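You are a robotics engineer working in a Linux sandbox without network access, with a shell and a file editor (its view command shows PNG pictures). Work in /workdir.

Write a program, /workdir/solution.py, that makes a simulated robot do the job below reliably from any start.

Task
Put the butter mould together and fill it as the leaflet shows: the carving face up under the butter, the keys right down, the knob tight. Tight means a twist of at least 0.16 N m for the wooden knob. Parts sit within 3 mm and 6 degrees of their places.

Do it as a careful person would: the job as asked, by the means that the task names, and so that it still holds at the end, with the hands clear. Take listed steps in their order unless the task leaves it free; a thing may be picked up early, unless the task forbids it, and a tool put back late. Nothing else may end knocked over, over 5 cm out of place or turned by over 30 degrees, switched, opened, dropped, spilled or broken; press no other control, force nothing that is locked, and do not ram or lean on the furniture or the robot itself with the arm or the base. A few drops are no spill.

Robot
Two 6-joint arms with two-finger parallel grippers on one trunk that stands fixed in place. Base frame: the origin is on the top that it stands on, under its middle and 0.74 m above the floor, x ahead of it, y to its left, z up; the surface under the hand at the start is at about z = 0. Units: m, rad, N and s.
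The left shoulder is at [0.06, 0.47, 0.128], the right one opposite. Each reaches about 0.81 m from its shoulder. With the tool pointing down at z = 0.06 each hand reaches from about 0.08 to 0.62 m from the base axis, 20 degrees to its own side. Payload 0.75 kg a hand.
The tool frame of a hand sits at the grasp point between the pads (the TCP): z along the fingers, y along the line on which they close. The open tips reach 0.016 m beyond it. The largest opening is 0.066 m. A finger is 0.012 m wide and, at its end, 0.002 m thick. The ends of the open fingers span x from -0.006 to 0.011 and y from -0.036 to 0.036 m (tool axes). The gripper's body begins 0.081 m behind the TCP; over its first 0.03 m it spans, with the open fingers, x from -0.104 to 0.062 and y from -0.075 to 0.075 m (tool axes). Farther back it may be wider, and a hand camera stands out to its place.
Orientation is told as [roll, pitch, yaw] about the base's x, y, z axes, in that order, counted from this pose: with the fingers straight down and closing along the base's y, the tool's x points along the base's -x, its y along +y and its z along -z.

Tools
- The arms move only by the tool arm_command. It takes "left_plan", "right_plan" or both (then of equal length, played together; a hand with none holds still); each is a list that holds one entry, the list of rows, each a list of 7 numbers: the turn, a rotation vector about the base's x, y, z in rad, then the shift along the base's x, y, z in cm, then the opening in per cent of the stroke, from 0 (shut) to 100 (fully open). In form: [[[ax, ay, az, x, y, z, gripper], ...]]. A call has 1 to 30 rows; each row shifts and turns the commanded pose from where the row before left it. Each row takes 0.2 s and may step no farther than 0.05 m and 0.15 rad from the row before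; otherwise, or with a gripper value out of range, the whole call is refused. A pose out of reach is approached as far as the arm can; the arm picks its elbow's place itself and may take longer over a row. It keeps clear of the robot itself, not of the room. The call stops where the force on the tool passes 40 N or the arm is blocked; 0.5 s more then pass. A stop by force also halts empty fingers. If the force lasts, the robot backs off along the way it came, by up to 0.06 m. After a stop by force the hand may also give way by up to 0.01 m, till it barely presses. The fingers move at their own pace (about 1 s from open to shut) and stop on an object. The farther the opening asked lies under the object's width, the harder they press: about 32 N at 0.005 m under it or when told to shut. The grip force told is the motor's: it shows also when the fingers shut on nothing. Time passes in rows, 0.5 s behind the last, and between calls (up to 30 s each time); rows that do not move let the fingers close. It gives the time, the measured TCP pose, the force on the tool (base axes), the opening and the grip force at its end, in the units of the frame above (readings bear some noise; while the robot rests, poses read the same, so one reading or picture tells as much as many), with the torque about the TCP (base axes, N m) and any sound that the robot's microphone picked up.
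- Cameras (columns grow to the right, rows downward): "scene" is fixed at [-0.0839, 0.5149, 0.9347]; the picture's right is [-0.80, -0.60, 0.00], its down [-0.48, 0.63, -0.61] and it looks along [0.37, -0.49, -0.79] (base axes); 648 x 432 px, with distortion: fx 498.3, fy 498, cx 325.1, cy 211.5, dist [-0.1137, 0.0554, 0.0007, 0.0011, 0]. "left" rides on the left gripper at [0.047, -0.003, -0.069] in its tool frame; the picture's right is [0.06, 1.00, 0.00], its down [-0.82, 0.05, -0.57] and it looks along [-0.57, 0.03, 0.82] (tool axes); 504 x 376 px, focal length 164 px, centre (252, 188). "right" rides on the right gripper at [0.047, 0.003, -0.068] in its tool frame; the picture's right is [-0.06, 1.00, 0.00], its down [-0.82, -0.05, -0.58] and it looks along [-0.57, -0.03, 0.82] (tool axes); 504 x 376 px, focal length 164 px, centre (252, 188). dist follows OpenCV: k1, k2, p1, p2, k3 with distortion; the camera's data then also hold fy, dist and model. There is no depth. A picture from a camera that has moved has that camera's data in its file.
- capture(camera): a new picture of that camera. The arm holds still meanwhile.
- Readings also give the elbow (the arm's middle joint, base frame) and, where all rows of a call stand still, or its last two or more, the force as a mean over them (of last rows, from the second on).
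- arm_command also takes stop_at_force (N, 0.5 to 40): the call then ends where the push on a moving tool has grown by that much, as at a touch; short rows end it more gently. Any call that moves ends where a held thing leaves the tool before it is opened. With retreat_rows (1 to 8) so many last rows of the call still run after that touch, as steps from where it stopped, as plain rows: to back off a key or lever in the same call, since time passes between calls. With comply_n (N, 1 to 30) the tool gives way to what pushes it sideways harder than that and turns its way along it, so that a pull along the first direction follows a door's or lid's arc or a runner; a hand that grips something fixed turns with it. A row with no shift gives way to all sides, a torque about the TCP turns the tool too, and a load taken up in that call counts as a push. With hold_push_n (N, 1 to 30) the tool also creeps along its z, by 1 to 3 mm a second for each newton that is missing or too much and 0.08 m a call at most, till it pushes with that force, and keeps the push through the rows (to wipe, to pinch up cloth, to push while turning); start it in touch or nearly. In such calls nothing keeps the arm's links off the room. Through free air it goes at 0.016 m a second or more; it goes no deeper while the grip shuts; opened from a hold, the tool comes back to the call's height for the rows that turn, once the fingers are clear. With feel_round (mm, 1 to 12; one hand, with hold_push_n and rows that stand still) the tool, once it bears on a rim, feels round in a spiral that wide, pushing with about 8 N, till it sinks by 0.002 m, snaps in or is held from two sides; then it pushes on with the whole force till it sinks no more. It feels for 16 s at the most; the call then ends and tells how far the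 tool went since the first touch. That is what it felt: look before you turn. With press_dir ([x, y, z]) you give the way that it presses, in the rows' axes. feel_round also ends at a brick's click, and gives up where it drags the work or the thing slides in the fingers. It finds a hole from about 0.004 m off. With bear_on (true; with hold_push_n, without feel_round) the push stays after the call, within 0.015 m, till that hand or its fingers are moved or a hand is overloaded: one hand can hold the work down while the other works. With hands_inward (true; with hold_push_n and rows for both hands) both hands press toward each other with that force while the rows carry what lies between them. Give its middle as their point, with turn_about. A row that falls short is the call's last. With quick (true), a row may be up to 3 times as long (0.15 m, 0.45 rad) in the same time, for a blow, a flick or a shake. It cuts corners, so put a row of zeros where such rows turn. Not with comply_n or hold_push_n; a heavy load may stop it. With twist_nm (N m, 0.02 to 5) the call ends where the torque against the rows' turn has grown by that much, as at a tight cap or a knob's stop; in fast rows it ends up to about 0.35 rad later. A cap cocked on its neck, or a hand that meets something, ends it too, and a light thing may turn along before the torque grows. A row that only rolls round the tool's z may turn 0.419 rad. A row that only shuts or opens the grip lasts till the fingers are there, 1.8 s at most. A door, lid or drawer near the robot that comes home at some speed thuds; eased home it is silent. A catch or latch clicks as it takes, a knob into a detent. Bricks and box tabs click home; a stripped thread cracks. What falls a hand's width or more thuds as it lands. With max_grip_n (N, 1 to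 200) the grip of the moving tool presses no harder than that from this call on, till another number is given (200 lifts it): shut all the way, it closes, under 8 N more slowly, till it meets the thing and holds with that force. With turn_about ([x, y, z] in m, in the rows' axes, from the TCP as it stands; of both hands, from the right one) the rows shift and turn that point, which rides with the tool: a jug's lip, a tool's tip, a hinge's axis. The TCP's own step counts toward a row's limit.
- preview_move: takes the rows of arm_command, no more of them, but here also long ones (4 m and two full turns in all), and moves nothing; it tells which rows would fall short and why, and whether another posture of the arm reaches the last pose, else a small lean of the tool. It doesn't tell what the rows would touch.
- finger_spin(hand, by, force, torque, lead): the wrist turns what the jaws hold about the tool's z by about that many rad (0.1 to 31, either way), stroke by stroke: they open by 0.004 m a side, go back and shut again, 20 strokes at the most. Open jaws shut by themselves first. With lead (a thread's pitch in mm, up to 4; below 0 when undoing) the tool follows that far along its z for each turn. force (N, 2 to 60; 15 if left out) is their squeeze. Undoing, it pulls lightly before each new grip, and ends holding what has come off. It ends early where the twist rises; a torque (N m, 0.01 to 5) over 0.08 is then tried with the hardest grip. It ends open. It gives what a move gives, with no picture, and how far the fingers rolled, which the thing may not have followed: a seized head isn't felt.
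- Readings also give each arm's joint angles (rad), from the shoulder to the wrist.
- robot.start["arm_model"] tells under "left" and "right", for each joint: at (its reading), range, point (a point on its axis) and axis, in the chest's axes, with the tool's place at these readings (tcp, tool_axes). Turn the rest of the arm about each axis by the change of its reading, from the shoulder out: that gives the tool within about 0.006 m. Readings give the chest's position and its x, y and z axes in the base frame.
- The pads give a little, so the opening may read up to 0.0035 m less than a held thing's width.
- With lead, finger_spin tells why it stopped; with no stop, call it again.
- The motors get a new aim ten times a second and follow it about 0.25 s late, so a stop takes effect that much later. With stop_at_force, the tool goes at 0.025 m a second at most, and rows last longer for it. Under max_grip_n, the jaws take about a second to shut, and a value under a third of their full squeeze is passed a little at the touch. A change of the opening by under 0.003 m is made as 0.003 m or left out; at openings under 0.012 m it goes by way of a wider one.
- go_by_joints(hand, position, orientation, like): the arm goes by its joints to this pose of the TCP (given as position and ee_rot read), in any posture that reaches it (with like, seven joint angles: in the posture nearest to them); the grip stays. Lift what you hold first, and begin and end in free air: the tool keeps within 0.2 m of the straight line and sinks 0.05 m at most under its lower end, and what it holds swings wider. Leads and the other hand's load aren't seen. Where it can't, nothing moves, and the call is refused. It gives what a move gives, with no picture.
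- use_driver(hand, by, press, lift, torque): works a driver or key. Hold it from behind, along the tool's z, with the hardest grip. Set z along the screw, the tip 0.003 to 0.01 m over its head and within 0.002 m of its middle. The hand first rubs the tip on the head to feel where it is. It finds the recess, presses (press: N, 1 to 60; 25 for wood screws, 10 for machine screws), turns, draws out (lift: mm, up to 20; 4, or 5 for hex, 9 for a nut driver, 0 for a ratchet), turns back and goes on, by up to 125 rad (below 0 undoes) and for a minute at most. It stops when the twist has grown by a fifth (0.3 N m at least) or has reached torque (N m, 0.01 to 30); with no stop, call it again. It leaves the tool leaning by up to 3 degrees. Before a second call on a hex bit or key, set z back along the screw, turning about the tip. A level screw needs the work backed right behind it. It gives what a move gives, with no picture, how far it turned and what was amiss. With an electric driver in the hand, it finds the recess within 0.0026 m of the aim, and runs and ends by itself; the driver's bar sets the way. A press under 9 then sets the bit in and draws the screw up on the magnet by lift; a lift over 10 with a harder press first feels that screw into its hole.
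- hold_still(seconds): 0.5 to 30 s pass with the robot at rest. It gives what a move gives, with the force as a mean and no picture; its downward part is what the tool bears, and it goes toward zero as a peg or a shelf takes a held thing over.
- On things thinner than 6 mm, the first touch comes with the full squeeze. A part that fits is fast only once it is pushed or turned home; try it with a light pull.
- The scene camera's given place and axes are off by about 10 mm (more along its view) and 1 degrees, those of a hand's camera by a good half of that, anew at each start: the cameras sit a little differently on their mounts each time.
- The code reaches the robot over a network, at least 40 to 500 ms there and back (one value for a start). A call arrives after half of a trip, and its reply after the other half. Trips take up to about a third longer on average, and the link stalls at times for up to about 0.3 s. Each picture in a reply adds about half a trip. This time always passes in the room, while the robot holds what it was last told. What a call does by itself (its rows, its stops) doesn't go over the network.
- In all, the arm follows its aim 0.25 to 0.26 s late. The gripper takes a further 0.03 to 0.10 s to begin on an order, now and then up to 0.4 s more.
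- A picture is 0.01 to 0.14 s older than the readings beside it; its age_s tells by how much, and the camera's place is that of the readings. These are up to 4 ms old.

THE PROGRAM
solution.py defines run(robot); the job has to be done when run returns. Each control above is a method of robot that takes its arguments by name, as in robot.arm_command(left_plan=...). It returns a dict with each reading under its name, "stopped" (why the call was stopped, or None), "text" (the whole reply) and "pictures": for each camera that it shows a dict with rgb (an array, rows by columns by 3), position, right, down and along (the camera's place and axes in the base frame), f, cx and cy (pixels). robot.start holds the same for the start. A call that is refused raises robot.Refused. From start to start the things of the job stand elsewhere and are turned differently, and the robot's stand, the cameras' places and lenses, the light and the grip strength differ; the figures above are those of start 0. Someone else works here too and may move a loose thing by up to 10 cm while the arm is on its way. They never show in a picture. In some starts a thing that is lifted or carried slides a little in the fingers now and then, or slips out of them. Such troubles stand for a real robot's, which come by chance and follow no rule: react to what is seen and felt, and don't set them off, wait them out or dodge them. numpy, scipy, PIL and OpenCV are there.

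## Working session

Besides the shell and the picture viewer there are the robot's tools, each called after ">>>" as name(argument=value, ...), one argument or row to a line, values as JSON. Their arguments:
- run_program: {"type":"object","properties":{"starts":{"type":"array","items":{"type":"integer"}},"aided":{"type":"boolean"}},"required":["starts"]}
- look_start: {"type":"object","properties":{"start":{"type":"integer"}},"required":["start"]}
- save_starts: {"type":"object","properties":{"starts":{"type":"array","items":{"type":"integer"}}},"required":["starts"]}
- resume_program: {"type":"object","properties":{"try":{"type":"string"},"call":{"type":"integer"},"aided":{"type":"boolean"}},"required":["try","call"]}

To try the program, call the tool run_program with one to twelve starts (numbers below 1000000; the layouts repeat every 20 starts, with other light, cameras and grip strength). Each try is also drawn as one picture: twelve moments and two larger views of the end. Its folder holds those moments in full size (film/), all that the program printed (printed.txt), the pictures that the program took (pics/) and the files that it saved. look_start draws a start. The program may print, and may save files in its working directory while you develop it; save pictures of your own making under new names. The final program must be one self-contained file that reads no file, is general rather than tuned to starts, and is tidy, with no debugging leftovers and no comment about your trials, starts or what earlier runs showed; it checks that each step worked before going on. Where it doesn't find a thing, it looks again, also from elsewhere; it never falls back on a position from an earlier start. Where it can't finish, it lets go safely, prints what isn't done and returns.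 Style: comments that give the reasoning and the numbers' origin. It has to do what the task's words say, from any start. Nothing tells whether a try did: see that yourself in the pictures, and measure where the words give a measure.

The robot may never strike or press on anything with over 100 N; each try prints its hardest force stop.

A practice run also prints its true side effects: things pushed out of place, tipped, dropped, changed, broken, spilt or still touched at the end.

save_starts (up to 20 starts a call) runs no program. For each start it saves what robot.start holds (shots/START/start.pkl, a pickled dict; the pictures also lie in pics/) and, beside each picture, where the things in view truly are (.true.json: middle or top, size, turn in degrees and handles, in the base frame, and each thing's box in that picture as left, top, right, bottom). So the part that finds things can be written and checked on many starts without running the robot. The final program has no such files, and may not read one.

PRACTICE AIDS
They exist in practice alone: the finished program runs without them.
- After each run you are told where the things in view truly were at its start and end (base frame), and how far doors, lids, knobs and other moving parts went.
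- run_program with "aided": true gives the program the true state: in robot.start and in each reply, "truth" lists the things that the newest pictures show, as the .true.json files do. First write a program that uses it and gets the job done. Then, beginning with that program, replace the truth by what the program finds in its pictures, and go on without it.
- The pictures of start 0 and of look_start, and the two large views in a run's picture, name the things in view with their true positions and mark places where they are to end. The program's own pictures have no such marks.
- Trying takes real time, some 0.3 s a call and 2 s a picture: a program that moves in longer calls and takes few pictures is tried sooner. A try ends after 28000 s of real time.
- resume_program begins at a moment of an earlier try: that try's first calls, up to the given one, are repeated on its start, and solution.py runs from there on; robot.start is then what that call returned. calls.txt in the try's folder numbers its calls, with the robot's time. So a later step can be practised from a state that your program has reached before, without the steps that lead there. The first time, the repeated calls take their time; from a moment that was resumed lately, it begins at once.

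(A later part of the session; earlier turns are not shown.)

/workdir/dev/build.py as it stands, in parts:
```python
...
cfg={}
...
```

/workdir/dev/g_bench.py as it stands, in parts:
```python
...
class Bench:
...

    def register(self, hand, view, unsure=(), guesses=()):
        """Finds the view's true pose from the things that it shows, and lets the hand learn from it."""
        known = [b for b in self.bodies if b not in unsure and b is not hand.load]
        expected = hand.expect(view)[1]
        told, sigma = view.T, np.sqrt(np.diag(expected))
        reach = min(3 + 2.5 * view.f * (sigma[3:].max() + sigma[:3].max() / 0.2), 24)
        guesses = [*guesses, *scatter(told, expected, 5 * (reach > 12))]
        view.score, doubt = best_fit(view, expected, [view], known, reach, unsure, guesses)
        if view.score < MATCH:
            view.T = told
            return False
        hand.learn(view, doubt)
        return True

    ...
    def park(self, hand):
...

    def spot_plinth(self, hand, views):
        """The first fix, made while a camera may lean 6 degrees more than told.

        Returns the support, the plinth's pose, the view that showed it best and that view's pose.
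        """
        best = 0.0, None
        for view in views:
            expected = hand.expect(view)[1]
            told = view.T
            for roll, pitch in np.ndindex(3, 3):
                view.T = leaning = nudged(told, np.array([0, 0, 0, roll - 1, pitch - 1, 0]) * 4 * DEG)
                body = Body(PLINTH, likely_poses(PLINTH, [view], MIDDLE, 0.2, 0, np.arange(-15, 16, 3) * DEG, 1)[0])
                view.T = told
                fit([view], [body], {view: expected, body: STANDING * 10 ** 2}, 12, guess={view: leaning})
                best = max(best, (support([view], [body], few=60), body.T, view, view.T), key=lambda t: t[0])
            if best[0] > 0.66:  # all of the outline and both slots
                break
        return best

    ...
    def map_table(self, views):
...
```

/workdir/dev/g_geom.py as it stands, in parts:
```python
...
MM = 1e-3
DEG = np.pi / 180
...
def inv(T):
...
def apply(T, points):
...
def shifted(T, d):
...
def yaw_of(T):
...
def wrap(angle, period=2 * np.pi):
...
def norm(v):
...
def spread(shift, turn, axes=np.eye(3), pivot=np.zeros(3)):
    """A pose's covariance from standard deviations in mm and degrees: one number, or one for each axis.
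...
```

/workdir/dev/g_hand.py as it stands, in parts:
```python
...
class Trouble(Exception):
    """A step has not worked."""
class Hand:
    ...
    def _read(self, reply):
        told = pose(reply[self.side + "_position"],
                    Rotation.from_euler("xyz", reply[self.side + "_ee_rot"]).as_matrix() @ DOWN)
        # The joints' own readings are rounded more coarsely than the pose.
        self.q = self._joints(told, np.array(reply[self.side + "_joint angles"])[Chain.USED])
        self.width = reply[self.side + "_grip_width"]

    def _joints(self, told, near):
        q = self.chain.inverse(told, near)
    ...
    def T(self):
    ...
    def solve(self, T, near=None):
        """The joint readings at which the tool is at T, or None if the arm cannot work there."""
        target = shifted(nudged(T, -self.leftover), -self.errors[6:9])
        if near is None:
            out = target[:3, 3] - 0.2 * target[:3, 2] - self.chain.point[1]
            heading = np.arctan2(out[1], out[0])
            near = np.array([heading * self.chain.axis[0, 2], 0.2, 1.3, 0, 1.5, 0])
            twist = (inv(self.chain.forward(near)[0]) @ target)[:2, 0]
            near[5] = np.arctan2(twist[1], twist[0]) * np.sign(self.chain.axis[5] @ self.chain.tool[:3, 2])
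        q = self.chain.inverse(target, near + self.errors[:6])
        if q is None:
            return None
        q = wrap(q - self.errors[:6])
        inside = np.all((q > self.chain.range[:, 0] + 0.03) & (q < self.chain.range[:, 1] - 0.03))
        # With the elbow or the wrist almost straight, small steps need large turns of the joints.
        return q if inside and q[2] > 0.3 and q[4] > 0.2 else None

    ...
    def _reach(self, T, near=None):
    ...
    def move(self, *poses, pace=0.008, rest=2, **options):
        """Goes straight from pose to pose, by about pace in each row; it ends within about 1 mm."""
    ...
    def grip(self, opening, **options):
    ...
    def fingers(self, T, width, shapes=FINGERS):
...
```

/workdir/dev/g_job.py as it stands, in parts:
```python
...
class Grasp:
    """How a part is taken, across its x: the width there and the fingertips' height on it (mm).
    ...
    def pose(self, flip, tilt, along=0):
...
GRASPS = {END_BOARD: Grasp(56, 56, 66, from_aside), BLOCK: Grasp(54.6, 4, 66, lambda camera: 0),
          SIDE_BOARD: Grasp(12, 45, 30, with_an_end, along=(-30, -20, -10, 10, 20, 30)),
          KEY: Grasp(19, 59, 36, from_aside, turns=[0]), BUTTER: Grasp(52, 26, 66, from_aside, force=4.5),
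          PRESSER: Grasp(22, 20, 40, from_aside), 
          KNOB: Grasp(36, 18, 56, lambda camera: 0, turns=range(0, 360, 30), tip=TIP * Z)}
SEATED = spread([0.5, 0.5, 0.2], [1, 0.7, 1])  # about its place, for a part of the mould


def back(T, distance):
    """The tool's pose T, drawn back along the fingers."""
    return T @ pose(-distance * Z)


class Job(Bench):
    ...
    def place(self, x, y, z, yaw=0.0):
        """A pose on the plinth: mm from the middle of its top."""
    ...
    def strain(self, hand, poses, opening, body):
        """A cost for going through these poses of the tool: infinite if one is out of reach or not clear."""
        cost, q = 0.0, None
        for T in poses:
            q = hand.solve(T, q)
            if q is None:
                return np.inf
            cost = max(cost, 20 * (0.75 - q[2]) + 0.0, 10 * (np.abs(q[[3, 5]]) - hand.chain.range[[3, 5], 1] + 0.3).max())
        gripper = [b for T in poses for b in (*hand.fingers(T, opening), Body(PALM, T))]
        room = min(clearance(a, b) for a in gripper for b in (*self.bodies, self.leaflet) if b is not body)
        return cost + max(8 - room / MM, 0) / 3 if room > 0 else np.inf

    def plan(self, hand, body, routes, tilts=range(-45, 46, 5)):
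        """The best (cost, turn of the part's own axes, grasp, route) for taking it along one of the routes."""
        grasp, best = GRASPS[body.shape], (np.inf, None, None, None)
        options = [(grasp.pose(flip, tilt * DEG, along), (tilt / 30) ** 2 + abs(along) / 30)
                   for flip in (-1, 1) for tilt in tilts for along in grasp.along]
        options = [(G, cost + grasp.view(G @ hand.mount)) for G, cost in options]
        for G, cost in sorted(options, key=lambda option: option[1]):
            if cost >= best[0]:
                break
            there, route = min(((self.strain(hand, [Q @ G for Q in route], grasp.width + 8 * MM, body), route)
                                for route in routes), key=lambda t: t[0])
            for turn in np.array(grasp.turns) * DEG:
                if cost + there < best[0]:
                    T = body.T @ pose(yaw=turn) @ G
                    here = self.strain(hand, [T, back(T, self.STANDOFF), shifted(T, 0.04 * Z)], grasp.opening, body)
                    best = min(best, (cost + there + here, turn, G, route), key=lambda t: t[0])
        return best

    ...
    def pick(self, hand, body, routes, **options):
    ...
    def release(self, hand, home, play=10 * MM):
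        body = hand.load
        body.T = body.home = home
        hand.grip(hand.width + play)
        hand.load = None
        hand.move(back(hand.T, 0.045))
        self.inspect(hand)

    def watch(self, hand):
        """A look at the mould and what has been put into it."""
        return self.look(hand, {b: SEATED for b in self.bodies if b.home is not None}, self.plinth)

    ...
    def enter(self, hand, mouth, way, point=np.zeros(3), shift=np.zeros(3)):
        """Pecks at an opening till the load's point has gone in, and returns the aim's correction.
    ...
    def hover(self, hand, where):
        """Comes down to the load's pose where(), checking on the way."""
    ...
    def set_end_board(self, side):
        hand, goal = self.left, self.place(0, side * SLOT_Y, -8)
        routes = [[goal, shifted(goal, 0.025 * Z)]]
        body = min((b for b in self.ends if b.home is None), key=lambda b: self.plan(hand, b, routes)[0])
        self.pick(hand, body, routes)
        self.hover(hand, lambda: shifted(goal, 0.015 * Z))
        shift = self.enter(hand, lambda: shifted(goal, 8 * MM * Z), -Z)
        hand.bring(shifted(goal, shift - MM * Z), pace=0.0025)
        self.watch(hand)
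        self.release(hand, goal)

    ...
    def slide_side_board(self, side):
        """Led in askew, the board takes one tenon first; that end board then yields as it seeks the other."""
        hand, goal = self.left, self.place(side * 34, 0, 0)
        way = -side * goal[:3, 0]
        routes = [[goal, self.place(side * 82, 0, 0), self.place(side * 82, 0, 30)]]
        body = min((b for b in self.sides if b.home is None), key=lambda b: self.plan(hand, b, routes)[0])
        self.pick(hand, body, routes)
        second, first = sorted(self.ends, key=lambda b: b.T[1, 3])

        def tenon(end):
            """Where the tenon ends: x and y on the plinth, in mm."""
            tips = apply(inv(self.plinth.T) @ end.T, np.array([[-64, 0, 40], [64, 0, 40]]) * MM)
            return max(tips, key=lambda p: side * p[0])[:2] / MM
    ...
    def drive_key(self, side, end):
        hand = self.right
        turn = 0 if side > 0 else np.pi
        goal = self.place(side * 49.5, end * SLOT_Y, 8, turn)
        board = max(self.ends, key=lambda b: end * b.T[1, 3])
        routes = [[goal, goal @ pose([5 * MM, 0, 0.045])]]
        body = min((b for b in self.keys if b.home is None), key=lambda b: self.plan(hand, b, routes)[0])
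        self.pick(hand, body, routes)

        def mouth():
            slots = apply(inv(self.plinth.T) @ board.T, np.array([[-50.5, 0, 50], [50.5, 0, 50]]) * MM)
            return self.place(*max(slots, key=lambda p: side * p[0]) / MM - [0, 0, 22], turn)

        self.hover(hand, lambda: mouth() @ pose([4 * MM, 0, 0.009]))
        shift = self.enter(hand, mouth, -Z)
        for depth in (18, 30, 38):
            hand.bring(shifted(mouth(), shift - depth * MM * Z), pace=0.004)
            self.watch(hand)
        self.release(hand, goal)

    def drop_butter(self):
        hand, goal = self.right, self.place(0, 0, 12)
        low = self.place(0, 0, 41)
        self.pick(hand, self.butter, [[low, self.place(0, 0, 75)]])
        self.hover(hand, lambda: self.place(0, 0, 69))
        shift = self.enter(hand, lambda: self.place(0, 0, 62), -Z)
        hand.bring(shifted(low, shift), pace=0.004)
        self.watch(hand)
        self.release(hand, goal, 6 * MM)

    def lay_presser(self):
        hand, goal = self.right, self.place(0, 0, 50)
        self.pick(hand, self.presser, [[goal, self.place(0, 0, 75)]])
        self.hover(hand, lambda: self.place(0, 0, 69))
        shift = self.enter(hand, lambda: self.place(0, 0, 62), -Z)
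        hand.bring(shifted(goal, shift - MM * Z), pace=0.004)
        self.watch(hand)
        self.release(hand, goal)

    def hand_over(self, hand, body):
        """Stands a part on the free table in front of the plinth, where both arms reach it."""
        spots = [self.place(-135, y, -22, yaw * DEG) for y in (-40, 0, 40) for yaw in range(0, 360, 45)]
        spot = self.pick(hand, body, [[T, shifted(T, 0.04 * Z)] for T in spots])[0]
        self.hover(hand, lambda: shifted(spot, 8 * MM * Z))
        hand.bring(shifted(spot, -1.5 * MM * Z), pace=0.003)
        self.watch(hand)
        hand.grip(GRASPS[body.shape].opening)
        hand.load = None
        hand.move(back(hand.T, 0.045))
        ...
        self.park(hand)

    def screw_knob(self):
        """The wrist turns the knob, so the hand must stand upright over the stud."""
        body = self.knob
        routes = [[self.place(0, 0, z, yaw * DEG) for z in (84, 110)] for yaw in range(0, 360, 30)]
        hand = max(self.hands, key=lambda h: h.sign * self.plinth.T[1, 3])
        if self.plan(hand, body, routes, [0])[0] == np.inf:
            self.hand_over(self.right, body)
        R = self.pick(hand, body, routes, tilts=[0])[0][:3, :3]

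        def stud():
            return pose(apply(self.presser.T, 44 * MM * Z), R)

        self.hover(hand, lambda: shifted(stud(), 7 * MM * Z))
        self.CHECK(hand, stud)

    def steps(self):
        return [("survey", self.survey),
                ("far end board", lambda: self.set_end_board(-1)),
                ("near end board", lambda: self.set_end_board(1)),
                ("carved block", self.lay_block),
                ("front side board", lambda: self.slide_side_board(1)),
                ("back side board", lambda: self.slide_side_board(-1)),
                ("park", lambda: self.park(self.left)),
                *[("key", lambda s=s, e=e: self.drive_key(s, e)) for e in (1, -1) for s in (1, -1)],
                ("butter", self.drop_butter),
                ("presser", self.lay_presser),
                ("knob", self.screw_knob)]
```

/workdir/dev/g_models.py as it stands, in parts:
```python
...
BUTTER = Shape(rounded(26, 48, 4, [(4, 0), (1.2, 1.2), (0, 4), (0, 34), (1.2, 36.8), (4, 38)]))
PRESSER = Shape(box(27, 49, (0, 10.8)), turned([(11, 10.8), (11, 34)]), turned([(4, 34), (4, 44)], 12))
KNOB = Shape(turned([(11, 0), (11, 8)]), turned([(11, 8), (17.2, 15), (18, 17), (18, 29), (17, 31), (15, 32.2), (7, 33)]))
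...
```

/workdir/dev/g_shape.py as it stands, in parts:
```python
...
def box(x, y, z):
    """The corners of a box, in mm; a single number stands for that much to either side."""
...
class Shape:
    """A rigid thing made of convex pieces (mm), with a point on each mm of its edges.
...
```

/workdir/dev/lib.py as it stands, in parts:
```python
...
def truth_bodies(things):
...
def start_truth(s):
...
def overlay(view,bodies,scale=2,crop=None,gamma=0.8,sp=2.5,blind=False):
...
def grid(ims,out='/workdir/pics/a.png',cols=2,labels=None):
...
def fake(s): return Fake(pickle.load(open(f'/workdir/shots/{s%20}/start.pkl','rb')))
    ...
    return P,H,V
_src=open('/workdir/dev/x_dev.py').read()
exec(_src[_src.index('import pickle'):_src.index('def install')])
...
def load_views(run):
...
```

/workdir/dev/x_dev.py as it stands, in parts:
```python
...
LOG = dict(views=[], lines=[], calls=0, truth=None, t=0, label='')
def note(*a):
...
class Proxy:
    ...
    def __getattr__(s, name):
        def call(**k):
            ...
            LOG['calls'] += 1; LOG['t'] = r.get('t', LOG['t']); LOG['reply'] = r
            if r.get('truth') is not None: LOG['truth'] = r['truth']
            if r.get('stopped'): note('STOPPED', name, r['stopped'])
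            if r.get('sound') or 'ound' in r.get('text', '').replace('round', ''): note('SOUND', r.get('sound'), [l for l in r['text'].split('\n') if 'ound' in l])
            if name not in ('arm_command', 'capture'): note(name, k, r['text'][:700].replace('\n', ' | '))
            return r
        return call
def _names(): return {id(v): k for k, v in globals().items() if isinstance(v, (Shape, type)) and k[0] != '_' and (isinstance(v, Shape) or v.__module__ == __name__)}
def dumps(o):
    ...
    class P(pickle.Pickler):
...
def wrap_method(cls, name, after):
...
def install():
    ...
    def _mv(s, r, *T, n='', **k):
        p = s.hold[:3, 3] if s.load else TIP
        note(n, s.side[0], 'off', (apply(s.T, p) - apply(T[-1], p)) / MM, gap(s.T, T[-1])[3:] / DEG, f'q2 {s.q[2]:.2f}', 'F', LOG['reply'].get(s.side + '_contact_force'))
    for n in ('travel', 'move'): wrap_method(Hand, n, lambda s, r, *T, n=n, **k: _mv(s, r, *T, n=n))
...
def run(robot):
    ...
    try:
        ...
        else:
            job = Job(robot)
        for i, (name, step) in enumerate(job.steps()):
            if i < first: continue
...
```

```bash
cd /workdir && python3 - <<'EOF'
p='dev/g_models.py';s=open(p).read()
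s=s.replace("PRESSER = Shape(box(27, 49, (0, 10.8)), turned([(11, 10.8), (11, 34)]), turned([(4, 34), (4, 44)], 12))",
"PRESSER = Shape(box(27, 49, (0, 10.8)), turned([(11, 10.8), (11, 33)]), turned([(4, 33), (4, 44)], 12))")
open(p,'w').write(s)
p='dev/g_hand.py';s=open(p).read()
s=s.replace("""        self.width = reply[self.side + "_grip_width"]
""","""        self.width = reply[self.side + "_grip_width"]
        self.twist = float(told[:3, 2] @ reply[self.side + "_wrist_torque"])  # below zero against a clockwise turn
""")
s=s.replace("q[2] > 0.3 and q[4] > 0.2","q[2] > 0.1 and q[4] > 0.1")
open(p,'w').write(s)
p='dev/g_job.py';s=open(p).read()
s=s.replace("""            if q is None:
                return np.inf
            cost = max(cost, 20""","""            if q is None or min(q[2], q[4]) < 0.25:
                return np.inf
            cost = max(cost, 20""")
s=s.replace("KNOB: Grasp(36, 18, 56","KNOB: Grasp(36, 22, 52")
s=s.replace("""self.strain(hand, [Q @ G for Q in route], grasp.width + 8 * MM, body), route)
                                for route in routes)""","""self.strain(hand, [*(Q @ G for Q in route), back(route[-1] @ G, 0.03)],
                                            grasp.width + 8 * MM, body), route)
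                                for route in routes)""")
s=s.replace("routes = [[goal, shifted(goal, 0.025 * Z)]]","routes = [[shifted(goal, 0.025 * Z), goal]]")
s=s.replace("routes = [[goal, self.place(side * 82, 0, 0), self.place(side * 82, 0, 30)]]","routes = [[self.place(side * 82, 0, 30), self.place(side * 82, 0, 0), goal]]")
s=s.replace("routes = [[goal, goal @ pose([5 * MM, 0, 0.045])]]","routes = [[goal @ pose([5 * MM, 0, 0.045]), goal]]")
s=s.replace("[[low, self.place(0, 0, 75)]]","[[self.place(0, 0, 75), low]]").replace("[[goal, self.place(0, 0, 75)]]","[[self.place(0, 0, 75), goal]]")
s=s.replace("[[T, shifted(T, 0.04 * Z)] for T in spots])[0]","[[shifted(T, 0.04 * Z), T] for T in spots])[-1]")
s=s.replace("hand.move(back(hand.T, 0.045))\n        self.inspect","hand.move(back(hand.T, 0.035))\n        self.inspect")
i=s.index("    def screw_knob");j=s.index("    def steps")
s=s[:i]+'''    def screw_knob(self):
        """The wrist turns the knob, so the hand must stand upright over the stud."""
        knob, grasp = self.knob, GRASPS[KNOB]
        routes = [[self.place(0, 0, z, yaw * DEG) for z in (110, 90)] for yaw in range(0, 360, 30)]
        hand = max(self.hands, key=lambda h: h.sign * self.plinth.T[1, 3])
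        if self.plan(hand, knob, routes, [0])[0] == np.inf:
            self.hand_over(self.right, knob)
        above = self.pick(hand, knob, routes, tilts=[0])[-1]
        G = grasp.pose(1, 0)
        # The knob is round, so it may count as turned any way in the fingers.
        hand.hold = hand.hold @ pose(yaw=-yaw_of(G @ hand.hold))
        first = yaw_of(above) + WRIST - hand._reach(above @ G)[5]

        def on_stud(height, turn=0.0):
            """The knob's pose so many mm above its seat, after this much of a stroke."""
            return pose(apply(self.presser.T, (33 + height - PITCH * turn / (2 * np.pi)) * MM * Z), yaw=first - turn)

        self.hover(hand, lambda: on_stud(18))
        self.enter(hand, lambda: on_stud(11), -Z)
        height, tight = 7.0, False
        for stroke in range(12):
            if height > 1.5:
                # A light grip slips at about 0.15 N m, should the knob get to its seat early.
                hand.grip(0, max_grip_n=12)
                turned = 2 * WRIST
                hand.move(*[on_stud(height - 0.5, t) @ G for t in np.linspace(0, turned, 5)[1:]], pace=0.014)
            else:
                turned, tight = self.tighten(hand, lambda turn: on_stud(height - 0.5, turn) @ G)
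            height -= PITCH * turned / (2 * np.pi)
            hand.load, knob.home = None, on_stud(height)
            hand.grip(grasp.opening)
            if tight:
                break
            hand.move(*[on_stud(height, t) @ G for t in np.linspace(turned, 0, 5)[1:]], pace=0.014)
            knob.T = knob.home
            self.watch(hand)
            height = apply(inv(self.presser.T), knob.T[:3, 3])[2] / MM - 33
            hand.move(on_stud(height) @ G)
        else:
            raise Trouble("the knob does not get tight")
        hand.move(back(hand.T, 0.035))
        self.watch(hand)

    def tighten(self, hand, at):
        """Turns step by step through the tool's poses at(turn). Returns how far, and whether it is tight.

        On its seat the knob takes 0.7 N m more for each rad. The reading includes 0.04 N m of friction
        in the wrist and has as much noise, so three readings must show 0.26 N m on average.
        """
        hand.grip(0, max_grip_n=30)
        turned, twists = 0.0, [0.0]
        while turned < 2 * WRIST - 0.2:
            turned += 0.2 if twists[-1] < 0.12 else 0.04
            hand.move(at(turned), pace=0.005)
            twists.append(-hand.twist)
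            # A weak grip may slip sooner, and a little less is still tight.
            if np.mean(twists[-3:]) > 0.26 or (len(twists) > 15 and np.mean(twists[-15:]) > 0.21):
                return turned, True
        return turned, False

'''+s[j:]
s=s.replace("""SEATED = spread(""","""PITCH = 1.25  # mm, of the stud's thread: the knob sinks 1.05 mm in a stroke of 5.3 rad
WRIST = 2.6  # a stroke goes from this reading of the last joint to its opposite; the stops are at 3.05
SEATED = spread(""")
s=s.replace("{b: SEATED for b in self.bodies if b.home is not None}","{b: PLAY.get(b.shape, SEATED) for b in self.bodies if b.home is not None}")
s=s.replace("""def back(T, distance)""","""PLAY = {KNOB: spread([1, 1, 2], [0.3, 0.3, 0.01]), PRESSER: spread([1.5, 1.5, 0.5], [0.5, 0.5, 2]),
        BUTTER: spread([1.5, 1.5, 0.5], [0.5, 0.5, 2])}


def back(T, distance)""")
s=s.replace("""                ("knob", self.screw_knob)]""","""                ("knob", self.screw_knob),
                ("park", lambda: [self.park(h) for h in self.hands])]""")
s=s.replace("""        hand = max(self.hands, key=lambda h: h.sign * self.plinth.T[1, 3])
        if self.plan(hand, knob, routes, [0])[0] == np.inf:
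            self.hand_over(self.right, knob)
""","""        hand = max(self.hands, key=lambda h: h.sign * self.plinth.T[1, 3])
        if self.plan(hand, knob, routes, [0])[0] == np.inf:
            self.hand_over(self.right, knob)
        elif hand is self.left:
            self.park(self.right)
""")
open(p,'w').write(s)
p='dev/x_dev.py';s=open(p).read()
s=s.replace("""            if r.get('truth') is not None: LOG['truth'] = r['truth']
""","""            if r.get('truth') is not None and name == 'capture': _moved(r['truth']); LOG['truth'] = r['truth']
""")
s=s.replace("""            if name not in ('arm_command', 'capture')""","""            if name not in ('arm_command', 'capture', 'go_by_joints')""")
s=s.replace("def _names():","""SEEN = []
def _moved(truth):
    new = [t for t in truth if not any(t['name'] == o['name'] and norm(np.array(t['centre']) - o['centre']) < 0.0025 and abs(wrap(t['yaw'] - o['yaw'], 360)) < 3 and abs(t['tilt'] - o['tilt']) < 3 for o in SEEN)]
    if new and LOG['label'] != 'survey' and SEEN: note('   true', *[f"{t['name'].split()[-2]} {t['centre']} {t['yaw']} {t['tilt']};" for t in new])
    SEEN.extend(new)
def _names():""")
s=s.replace("'F', LOG['reply'].get(s.side + '_contact_force'))","'F', LOG['reply'].get(s.side + '_contact_force'), f'tw {s.twist:.2f} w {s.width / MM:.1f}')")
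s=s.replace("        for i, (name, step) in enumerate(job.steps()):","        if robot.start.get('truth'): _moved(robot.start['truth'])\n        for i, (name, step) in enumerate(job.steps()):")
open(p,'w').write(s)
EOF
python3 dev/build.py x_dev resume=022_start1 first=13
```

```text
1391 lines
```

>>> resume_program(
  try="022_start1",
  call=349,
  aided=true,
)

```text
start 1: the program ran to its end; ended at 1274 s after 174 calls; force stops 0; side effects: none; picture: runs/028_start1/film.png
truly, at the start (base frame, m): mould plinth middle [0.335, 0.015, 0.011], turned -90.0 degrees; end board middle [0.302, 0.25, 0.045], turned -90.0 degrees; side board middle [0.262, 0.38, 0.041], turned -90.0 degrees; end board middle [0.302, 0.18, 0.045], turned -90.0 degrees; side board middle [0.347, 0.38, 0.041], turned -90.0 degrees; walnut key middle [0.25, -0.155, 0.046], turned -90.0 degrees; walnut key middle [0.25, -0.215, 0.046], turned -90.0 degrees; walnut key middle [0.25, -0.275, 0.046], turned -90.0 degrees; walnut key middle [0.25, -0.335, 0.046], turned -90.0 degrees; carved block middle [0.453, 0.277, 0.016], turned 24.0 degrees; butter block middle [0.365, -0.195, 0.029], turned -90.0 degrees; presser plate middle [0.334, -0.331, 0.032], turned -70.0 degrees; wooden knob middle [0.472, -0.26, 0.027], turned -90.0 degrees; butter board middle [0.362, -0.28, 0.016], turned -90.0 degrees; mould board middle [0.362, 0.31, 0.011], turned -90.0 degrees; butter mould leaflet middle [0.636, 0.022, 0.133], turned -90.0 degrees
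truly, at the end (base frame, m): mould plinth middle [0.335, 0.015, 0.011], turned -90.0 degrees; end board middle [0.334, -0.044, 0.049], turned -91.0 degrees; side board middle [0.369, 0.014, 0.053], turned -91.0 degrees; end board middle [0.335, 0.074, 0.049], turned -91.0 degrees; side board middle [0.3, 0.015, 0.053], turned -91.0 degrees; walnut key middle [0.386, 0.073, 0.066], turned -91.0 degrees; walnut key middle [0.285, 0.074, 0.066], turned 89.0 degrees; walnut key middle [0.385, -0.045, 0.066], turned -91.0 degrees; walnut key middle [0.284, -0.044, 0.066], turned 89.0 degrees; presser plate middle [0.335, 0.015, 0.094], turned -92.0 degrees; wooden knob middle [0.335, 0.015, 0.121], turned -4.0 degrees; mould board middle [0.362, 0.31, 0.011], turned -90.0 degrees; butter board middle [0.362, -0.28, 0.016], turned -90.0 degrees
13 knob from call 349 to 520 t 1262 cpu 9
14 park from call 520 to 523 t 1274 cpu 0
```

```bash
cd /workdir && grep -E "grip|entered|  k 0| tw -0.[1-9]|STOP|SOUND|Error|Trouble" runs/028_start1/log.txt | sed -E 's/ +/ /g' | cut -c1-150 | tail -60
```

```text
 k 0.60 at [ 0.41 -0.3 0.05 0.16 0.83 -0.6 ]
 k 0.74 at [-0.83 0.26 0.13 0.41 -1.31 -0.33]
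 k 0.81 at [ 0.18 1.35 0.4 -0.03 0.04 -0. ]
[399 941s] grip 0 -> 0.0348 12.4
[402 953s] grip 0.052000000000000005 -> 0.0517 0.1
 k 0.46 at [-0.05 0.11 0.02 -0.51 -0. -0.03]
 k 0.49 at [ 0.02 0.19 0.04 -1.14 0.11 -0.06]
 k 0.54 at [ 0.47 -0.37 0.02 1.11 1.03 -0.33]
 k 0.73 at [-0.92 -0.12 0.15 0.82 -1.52 -0.14]
 k 0.81 at [-0.05 0.66 -0.32 -0.03 -0.01 -0. ]
[407 968s] grip 0 -> 0.0349 12.4
[410 980s] grip 0.052000000000000005 -> 0.0519 0.0
 k 0.43 at [-0.02 0.08 0.01 -0.36 0.03 -0.02]
 k 0.49 at [ 0.14 0.14 0.02 -0.87 0.33 -0. ]
 k 0.57 at [ 0.47 -0.09 0.03 1.21 0.81 -0.76]
 k 0.74 at [-0.72 -0.17 0.13 0.6 -1.08 -0.19]
 k 0.82 at [-0.03 -0.13 0.15 0.02 -0.01 -0. ]
[415 996s] grip 0 -> 0.0349 12.2
[417 1006s] move l off [-0.11 -1.36 -0.16] [-0.09 -0.34 0.12] q2 0.83 F [4.3, -6.5, 13.0] tw -0.11 w 34.9
[418 1008s] grip 0.052000000000000005 -> 0.0519 0.1
 k 0.39 at [ 0.15 -0.08 -0.01 0.4 0.34 -0.11]
 k 0.50 at [ 0.16 0.14 0.02 -0.81 0.42 0.14]
 k 0.60 at [ 0.27 -0.18 -0. 0.85 0.67 0.11]
 k 0.75 at [-0.82 -0.1 0.14 0.94 -1.26 0.18]
 k 0.81 at [ 0.32 0.04 -0.01 -0.04 0.04 0. ]
[423 1024s] grip 0 -> 0.0349 10.0
[426 1036s] grip 0.052000000000000005 -> 0.0519 0.0
 k 0.50 at [ 0.09 0.14 0.03 -0.69 0.17 -0.1 ]
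 k 0.48 at [ 0. 0.13 0.03 -0.92 0.17 0.15]
 k 0.56 at [ 0.29 -0.39 0. 0.67 0.83 0.37]
 k 0.75 at [-0.84 -0.06 0.14 0.87 -1.37 -0.12]
 k 0.81 at [ 0.01 -0.28 0.14 -0.01 0.01 -0. ]
[431 1051s] grip 0 -> 0.0343 25.8
[457 1113s] grip 0.052000000000000005 -> 0.0522 0.1
 k 0.29 at [-0.04 0.08 0.01 -0.34 0.01 -0.04]
 k 0.64 at [-0.38 0.21 0.05 -0.93 -0.82 -0.07]
 k 0.62 at [ 0.54 -0.1 0.03 1.47 0.96 -0.02]
 k 0.75 at [-0.93 -0.33 0.17 1.31 -1.45 -0.02]
 k 0.82 at [-0.05 -0.07 -0.24 -0.04 -0.02 -0. ]
[462 1127s] grip 0 -> 0.0347 26.2
[488 1189s] grip 0.052000000000000005 -> 0.0516 0.0
 k 0.31 at [ 0.01 0.05 0.01 -0.21 0.1 -0.02]
 k 0.61 at [-0.35 0.12 0.05 -0.56 -0.69 -0.1 ]
 k 0.63 at [ 0.5 -0.38 0.05 1.34 1.05 0.51]
 k 0.69 at [-0.92 -0.38 0.18 1.38 -1.42 -0.16]
 k 0.82 at [-0.03 0.01 -0.07 -0.04 0.01 -0. ]
[493 1204s] grip 0 -> 0.0344 25.7
[511 1247s] move l off [-1.04 -0.89 0.94] [-0.06 -0.17 0.94] q2 0.83 F [3.0, -6.5, 3.3] tw -0.15 w 34.4
[512 1248s] move l off [-1.03 -0.48 -3.46] [ 0.01 -0.1 0.81] q2 0.84 F [6.9, -9.1, 5.2] tw -0.19 w 34.4
[513 1250s] move l off [-1.27 -0.11 -1.07] [ 0.2 -0.03 0.99] q2 0.83 F [-6.1, 13.4, -5.8] tw -0.17 w 34.4
[514 1252s] move l off [-1.12 -0.13 -1.74] [ 0.16 -0.17 0.87] q2 0.84 F [-5.7, 8.7, -6.5] tw -0.22 w 34.4
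[515 1254s] move l off [-1.04 -0.22 -1.93] [ 0.11 -0.16 1.27] q2 0.84 F [1.1, -1.8, 0.8] tw -0.23 w 34.4
[516 1256s] move l off [-1.17 -0.21 -1.84] [ 0.15 -0.06 1.27] q2 0.84 F [-6.6, 12.3, -5.9] tw -0.29 w 34.3
[517 1258s] move l off [-0.95 -0.12 -3.63] [ 0.13 -0.06 1.15] q2 0.84 F [7.8, -12.6, 4.9] tw -0.28 w 34.3
[518 1260s] grip 0.052000000000000005 -> 0.0522 0.1
 k 0.57 at [ 0.02 -0.33 0. -0.16 -0.5 0.13]
 k 0.62 at [-0.32 0.09 0.04 -0.06 -0.68 -0.41]
 k 0.71 at [ 0.39 -0.16 0.05 0.93 0.6 -0. ]
 k 0.66 at [-0.28 -0.13 0.04 0.5 -0.71 0.18]
 k 0.76 at [ 0.23 0.33 -0.52 -0.01 0.02 -0. ]
```

```bash
cd /workdir && python3 - <<'EOF'
exec(open('/workdir/dev/lib.py').read())
for v in load_views('028')[10:]:
    K=[b for b in v.bodies if b.shape is KNOB][0];P=[b for b in v.bodies if b.shape is PRESSER][0];pl=v.bodies[0]
    print(v.e['call'],apply(inv(P.T),K.T[:3,3])/MM,apply(inv(pl.T),P.T[:3,3])/MM,[t['centre'] for t in v.e['truth'] if 'knob' in t['name']])
EOF
tail -12 runs/015_start9/log.txt | cut -c1-200; python3 dev/t10.py 015_start9 2>&1 | tail -3; python3 dev/show.py 015_start9 0,1,2,3,4,5,6,7 0.95 raw
```

```text
380 [-0.76  1.55 71.55] [-0.15 -0.86 72.14] [[0.333, 0.015, 0.16]]
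382 [-0.45 -1.41 48.85] [-0.36 -1.03 72.34] [[0.334, 0.012, 0.138]]
384 [-0.49 -1.59 42.47] [-0.33 -1.22 71.96] [[0.334, 0.012, 0.131]]
387 [-1.31  0.58 42.25] [-0.16 -1.18 71.99] [[0.333, 0.014, 0.131]]
390 [-0.6   0.04 41.81] [ 0.08 -1.31 71.53] [[0.334, 0.014, 0.13]]
397 [ 0.28  1.   37.69] [-0.09 -1.52 73.22] [[0.335, 0.015, 0.128]]
405 [-0.03 -0.05 36.42] [-0.27 -0.65 73.13] [[0.335, 0.014, 0.127]]
413 [-0.02 -0.14 35.56] [-0.21 -0.75 73.11] [[0.335, 0.015, 0.125]]
421 [ 0.04 -0.08 34.52] [ 0.07 -0.6  73.1 ] [[0.335, 0.014, 0.124]]
429 [ 0.06 -0.12 33.75] [-0.04 -0.74 72.98] [[0.335, 0.014, 0.123]]
460 [ 0.04  0.07 32.42] [-0.11 -0.82 73.07] [[0.335, 0.014, 0.122]]
491 [ 0.04  0.16 31.38] [-0.19 -0.88 73.05] [[0.335, 0.014, 0.121]]
520 [-0.2  -0.16 31.03] [ 0.28 -0.27 72.11] [[0.335, 0.015, 0.121]]
             ~~~~~~~~~~~~^^^^^^^^^^^^^^^^^^^^^^^^^^^^^^^^^^^^^^^^^^^^^^^^^^
  File "solution.py", line 511, in likely_poses
    scores[:, body.depth(places).reshape(scores.shape[1:]) > -5 * MM] = -np.inf
              ~~~~~~~~~~^^^^^^^^
  File "solution.py", line 237, in depth
    return self.shape.depth(apply(inv(self.T), points))
                                  ~~~^^^^^^^^
  File "solution.py", line 33, in inv
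    return pose(-T[:3, :3].T @ T[:3, 3], T[:3, :3].T)
                 ~^^^^^^^^
TypeError: 'NoneType' object is not subscriptable

  File "g_shape", line 129, in depth
  File "g_geom", line 33, in inv
TypeError: 'NoneType' object is not subscriptable
```

View /workdir/pics/a.png

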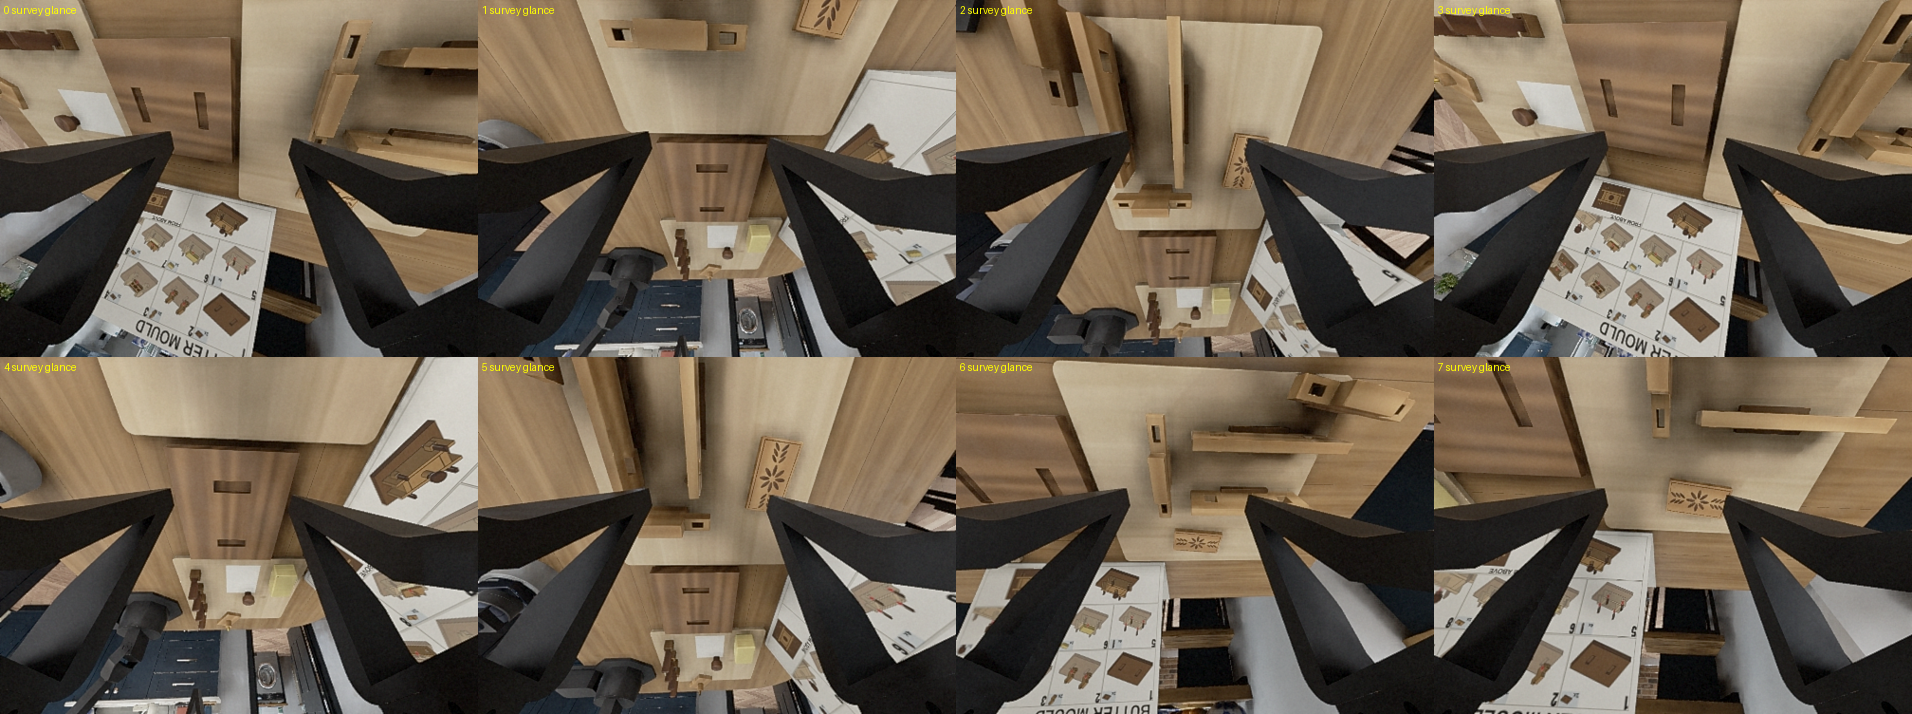

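```bash
cd /workdir && sed -i 's/turned(\[(11, 10.8), (11, 33)\]), turned(\[(4, 33), (4, 44)\], 12)/turned([(11, 10.8), (11, 32)]), turned([(4, 32), (4, 44)], 12)/' dev/g_models.py && cat > dev/t15.py <<'EOF'
exec(open('/workdir/dev/lib.py').read())
run=sys.argv[1];s=int(run.split('start')[1]);V=[v for v in load_views(run) if 'glance' in v.e['label']][-18:]
B=Job(fake(s));views={}
for h in B.hands:
    views[h]=[v for v in V if v.e['side']==h.side];h.lenses=[views[h][-1].e['lens']]
wrap_method(Bench,'spot_plinth',lambda s,r,h,vs:print('spot',h.side,round(r[0],2),r[1][:3,3]*1000,yaw_of(r[1])/DEG,vs.index(r[2])))
wrap_method(Bench,'register',lambda s,r,h,v,*a,**k:print('  reg',h.side,views[h].index(v),round(v.score,2),h.errors[:6]/DEG,h.errors[6:9]/MM))
wrap_method(Bench,'find',lambda s,r,sh,*a,**k:print('find',round(r[0],2),None if r[1] is None else (r[1][:3,3]*1000,yaw_of(r[1])/DEG)))
try:B.map_table(views)
except Exception as e:print(e)
for b in truth_bodies(start_truth(s)):print(b.name,b.T[:3,3]*1000,yaw_of(b.T)/DEG)
for v in V:v.bodies=[b for b in B.bodies if b.T is not None]
grid([overlay(V[i],V[i].bodies,0.98) for i in map(int,sys.argv[2].split(','))],cols=4)
EOF
python3 dev/t15.py 015_start9 0,1,3,4,9,10,12,13 | cut -c1-130
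```

```text
spot left 0.74 [338.45 -71.25  -0.  ] -0.024933518393151454 0
spot right 0.71 [337.95 -81.98  -0.  ] 1.3926020042053635 0
  reg left 0 0.7 [ 0.56  0.95  0.62 -3.76 -0.37 -0.52] [-1.04  0.09 -3.32]
  reg right 0 0.83 [-0.37  0.04 -0.17  0.72 -0.26  1.24] [-2.71 12.64  1.16]
  reg left 0 0.7 [ 0.57  0.97  0.57 -3.79 -0.38 -0.48] [-1.31  0.24 -3.74]
  reg left 1 0.53 [-0.02  0.95  0.37 -3.62 -0.34 -1.08] [-6.1  -0.55 -5.48]
  reg left 2 0.66 [-0.15  1.12  0.63 -3.63 -0.99 -1.34] [-8.6   0.33 -3.02]
  reg left 3 0.51 [ 0.03  1.09  1.09 -3.68 -1.54 -1.2 ] [-8.07  1.68 -1.09]
  reg left 4 0.56 [ 0.55  0.65  1.54 -3.81 -1.76 -0.73] [-4.02  2.36 -3.  ]
find 0.48 (array([357.75, 215.15,  -0.  ]), np.float64(-0.3696691487715023))
  reg right 0 0.7 [-0.48  0.1  -0.26  1.1   0.44  1.23] [ 1.68 14.07  2.01]
  reg right 1 0.66 [-1.33 -0.21 -0.11  1.31  1.12  0.47] [ 1.25 19.19  1.41]
  reg right 2 0.68 [-0.16  0.    0.03  1.26  0.69  1.51] [ 6.86 13.46  3.48]
  reg right 3 0.78 [-0.42  0.46 -0.13  1.45  0.42  1.18] [ 4.21 12.8   5.72]
  reg right 4 0.72 [-0.53  0.5  -0.18  1.5   0.37  1.09] [ 3.61 12.76  5.74]
find 0.77 (array([ 365.41, -366.84,    0.01]), np.float64(-0.04147133838561502))
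  reg left 0 0.68 [ 0.52  0.67  1.49 -3.92 -1.71 -0.73] [-4.77  2.14 -3.06]
  reg left 1 0.63 [ 0.45  0.66  1.56 -3.96 -1.77 -0.78] [-4.58  1.72 -2.72]
  reg left 2 0.54 [ 0.07 -0.62  1.35 -3.79 -0.55 -0.9 ] [ -5.01  -3.66 -15.13]
  reg left 3 0.5 [-0.27 -0.13  0.46 -3.69 -0.23 -1.27] [ -9.11  -4.43 -15.94]
  reg left 4 0.55 [-0.51 -0.08  0.13 -3.72  0.05 -1.47] [-10.83  -4.55 -16.43]
  reg left 5 0.52 [-0.48 -0.11  0.1  -3.88  0.02 -1.46] [-11.28  -4.85 -16.41]
  reg left 6 0.68 [-0.43  0.2  -0.18 -3.98 -0.16 -1.45] [-12.06  -3.04 -15.36]
  reg left 7 0.65 [-0.49  0.4  -0.39 -3.89 -0.42 -1.52] [-13.09  -1.7  -14.53]
  reg left 8 0.51 [-0.43  0.35 -0.3  -4.04 -0.43 -1.47] [-12.72  -1.16 -14.38]
  reg right 0 0.7 [-0.33  0.56 -0.73  1.32  0.86  1.25] [ 2.48 12.26  2.77]
  reg right 1 0.68 [-0.43  0.39 -0.62  1.31  0.95  1.24] [ 3.48 12.97  2.42]
  reg right 2 0.71 [-0.24  0.33 -0.12  1.42  0.51  1.23] [ 5.14 12.45  4.2 ]
  reg right 3 0.8 [-0.24  0.08  0.06  1.52  0.51  1.28] [ 6.22 12.66  3.54]
  reg right 4 0.76 [-0.34  0.16 -0.02  1.57  0.49  1.23] [ 5.72 12.39  3.49]
  reg right 5 0.78 [-0.43  0.15  0.06  1.69  0.27  1.17] [ 5.62 11.67  3.87]
  reg right 6 0.73 [-0.47  0.16  0.05  1.74  0.31  1.16] [ 5.57 11.75  3.79]
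  reg right 7 0.71 [-0.53  0.21 -0.06  1.8   0.36  1.11] [ 5.1  11.65  3.52]
  reg right 8 0.84 [-0.59  0.05 -0.04  1.84  0.48  1.06] [ 5.46 12.16  2.53]
find 0.48 (array([300.39, 148.76,   8.17]), np.float64(-0.19717983099621983))
find 0.42 (array([219.12, 362.07,   9.44]), np.float64(83.3854626597546))
find 0.0 None
'NoneType' object is not subscriptable
mould plinth [335. -85.   0.] 0.0
end board [302. 150.  10.] 0.0
side board [262. 280.  10.] 0.0
end board [220. 358.  10.] -96.99999999999999
side board [347. 280.  10.] 0.0
walnut key [ 251. -255.   10.] 0.0
walnut key [ 250. -315.   10.] 0.0
walnut key [ 250. -375.   10.] 0.0
walnut key [ 250. -435.   10.] 0.0
carved block [455. 205.  10.] -6.0
butter block [ 464. -269.   10.] -178.00000000000003
presser plate [ 328. -543.   10.] -25.000000000000004
wooden knob [ 386. -362.   10.] 150.0
butter board [ 362. -380.    0.] 0.0
mould board [362. 210.   0.] 0.0
```

```bash
cd /workdir && python3 dev/t15.py 015_start9 0,1,2,3,4,6,7,8 >/dev/null; python3 - <<'EOF'
exec(open('/workdir/dev/lib.py').read())
V=load_views('015_start9');print([(v.f,v.e['side']) for v in V[::6]]);print({k:(v['f'],v['cx'],v['cy'],v.get('dist'),v.get('fy')) for k,v in fake(9).start['pictures'].items()})
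import json
for s in range(20): print(s,[round(fake(s).start['pictures'][k]['f'],1) for k in ('left','right')],end='; ')
EOF
```

```text
[(163.5, 'left'), (163.5, 'left'), (163.5, 'right'), (163.5, 'right')]
{'scene': (527.5, 325.1, 211.5, array([-0.11,  0.06,  0.  ,  0.  ,  0.  ]), 527.2), 'right': (163.5, 252.0, 188.0, None, None), 'left': (163.5, 252.0, 188.0, None, None)}
0 [163.5, 163.5]; 1 [163.5, 163.5]; 2 [163.5, 163.5]; 3 [163.5, 163.5]; 4 [163.5, 163.5]; 5 [163.5, 163.5]; 6 [163.5, 163.5]; 7 [163.5, 163.5]; 8 [163.5, 163.5]; 9 [163.5, 163.5]; 10 [163.5, 163.5]; 11 [163.5, 163.5]; 12 [163.5, 163.5]; 13 [163.5, 163.5]; 14 [163.5, 163.5]; 15 [163.5, 163.5]; 16 [163.5, 163.5]; 17 [163.5, 163.5]; 18 [163.5, 163.5]; 19 [163.5, 163.5]; 
```

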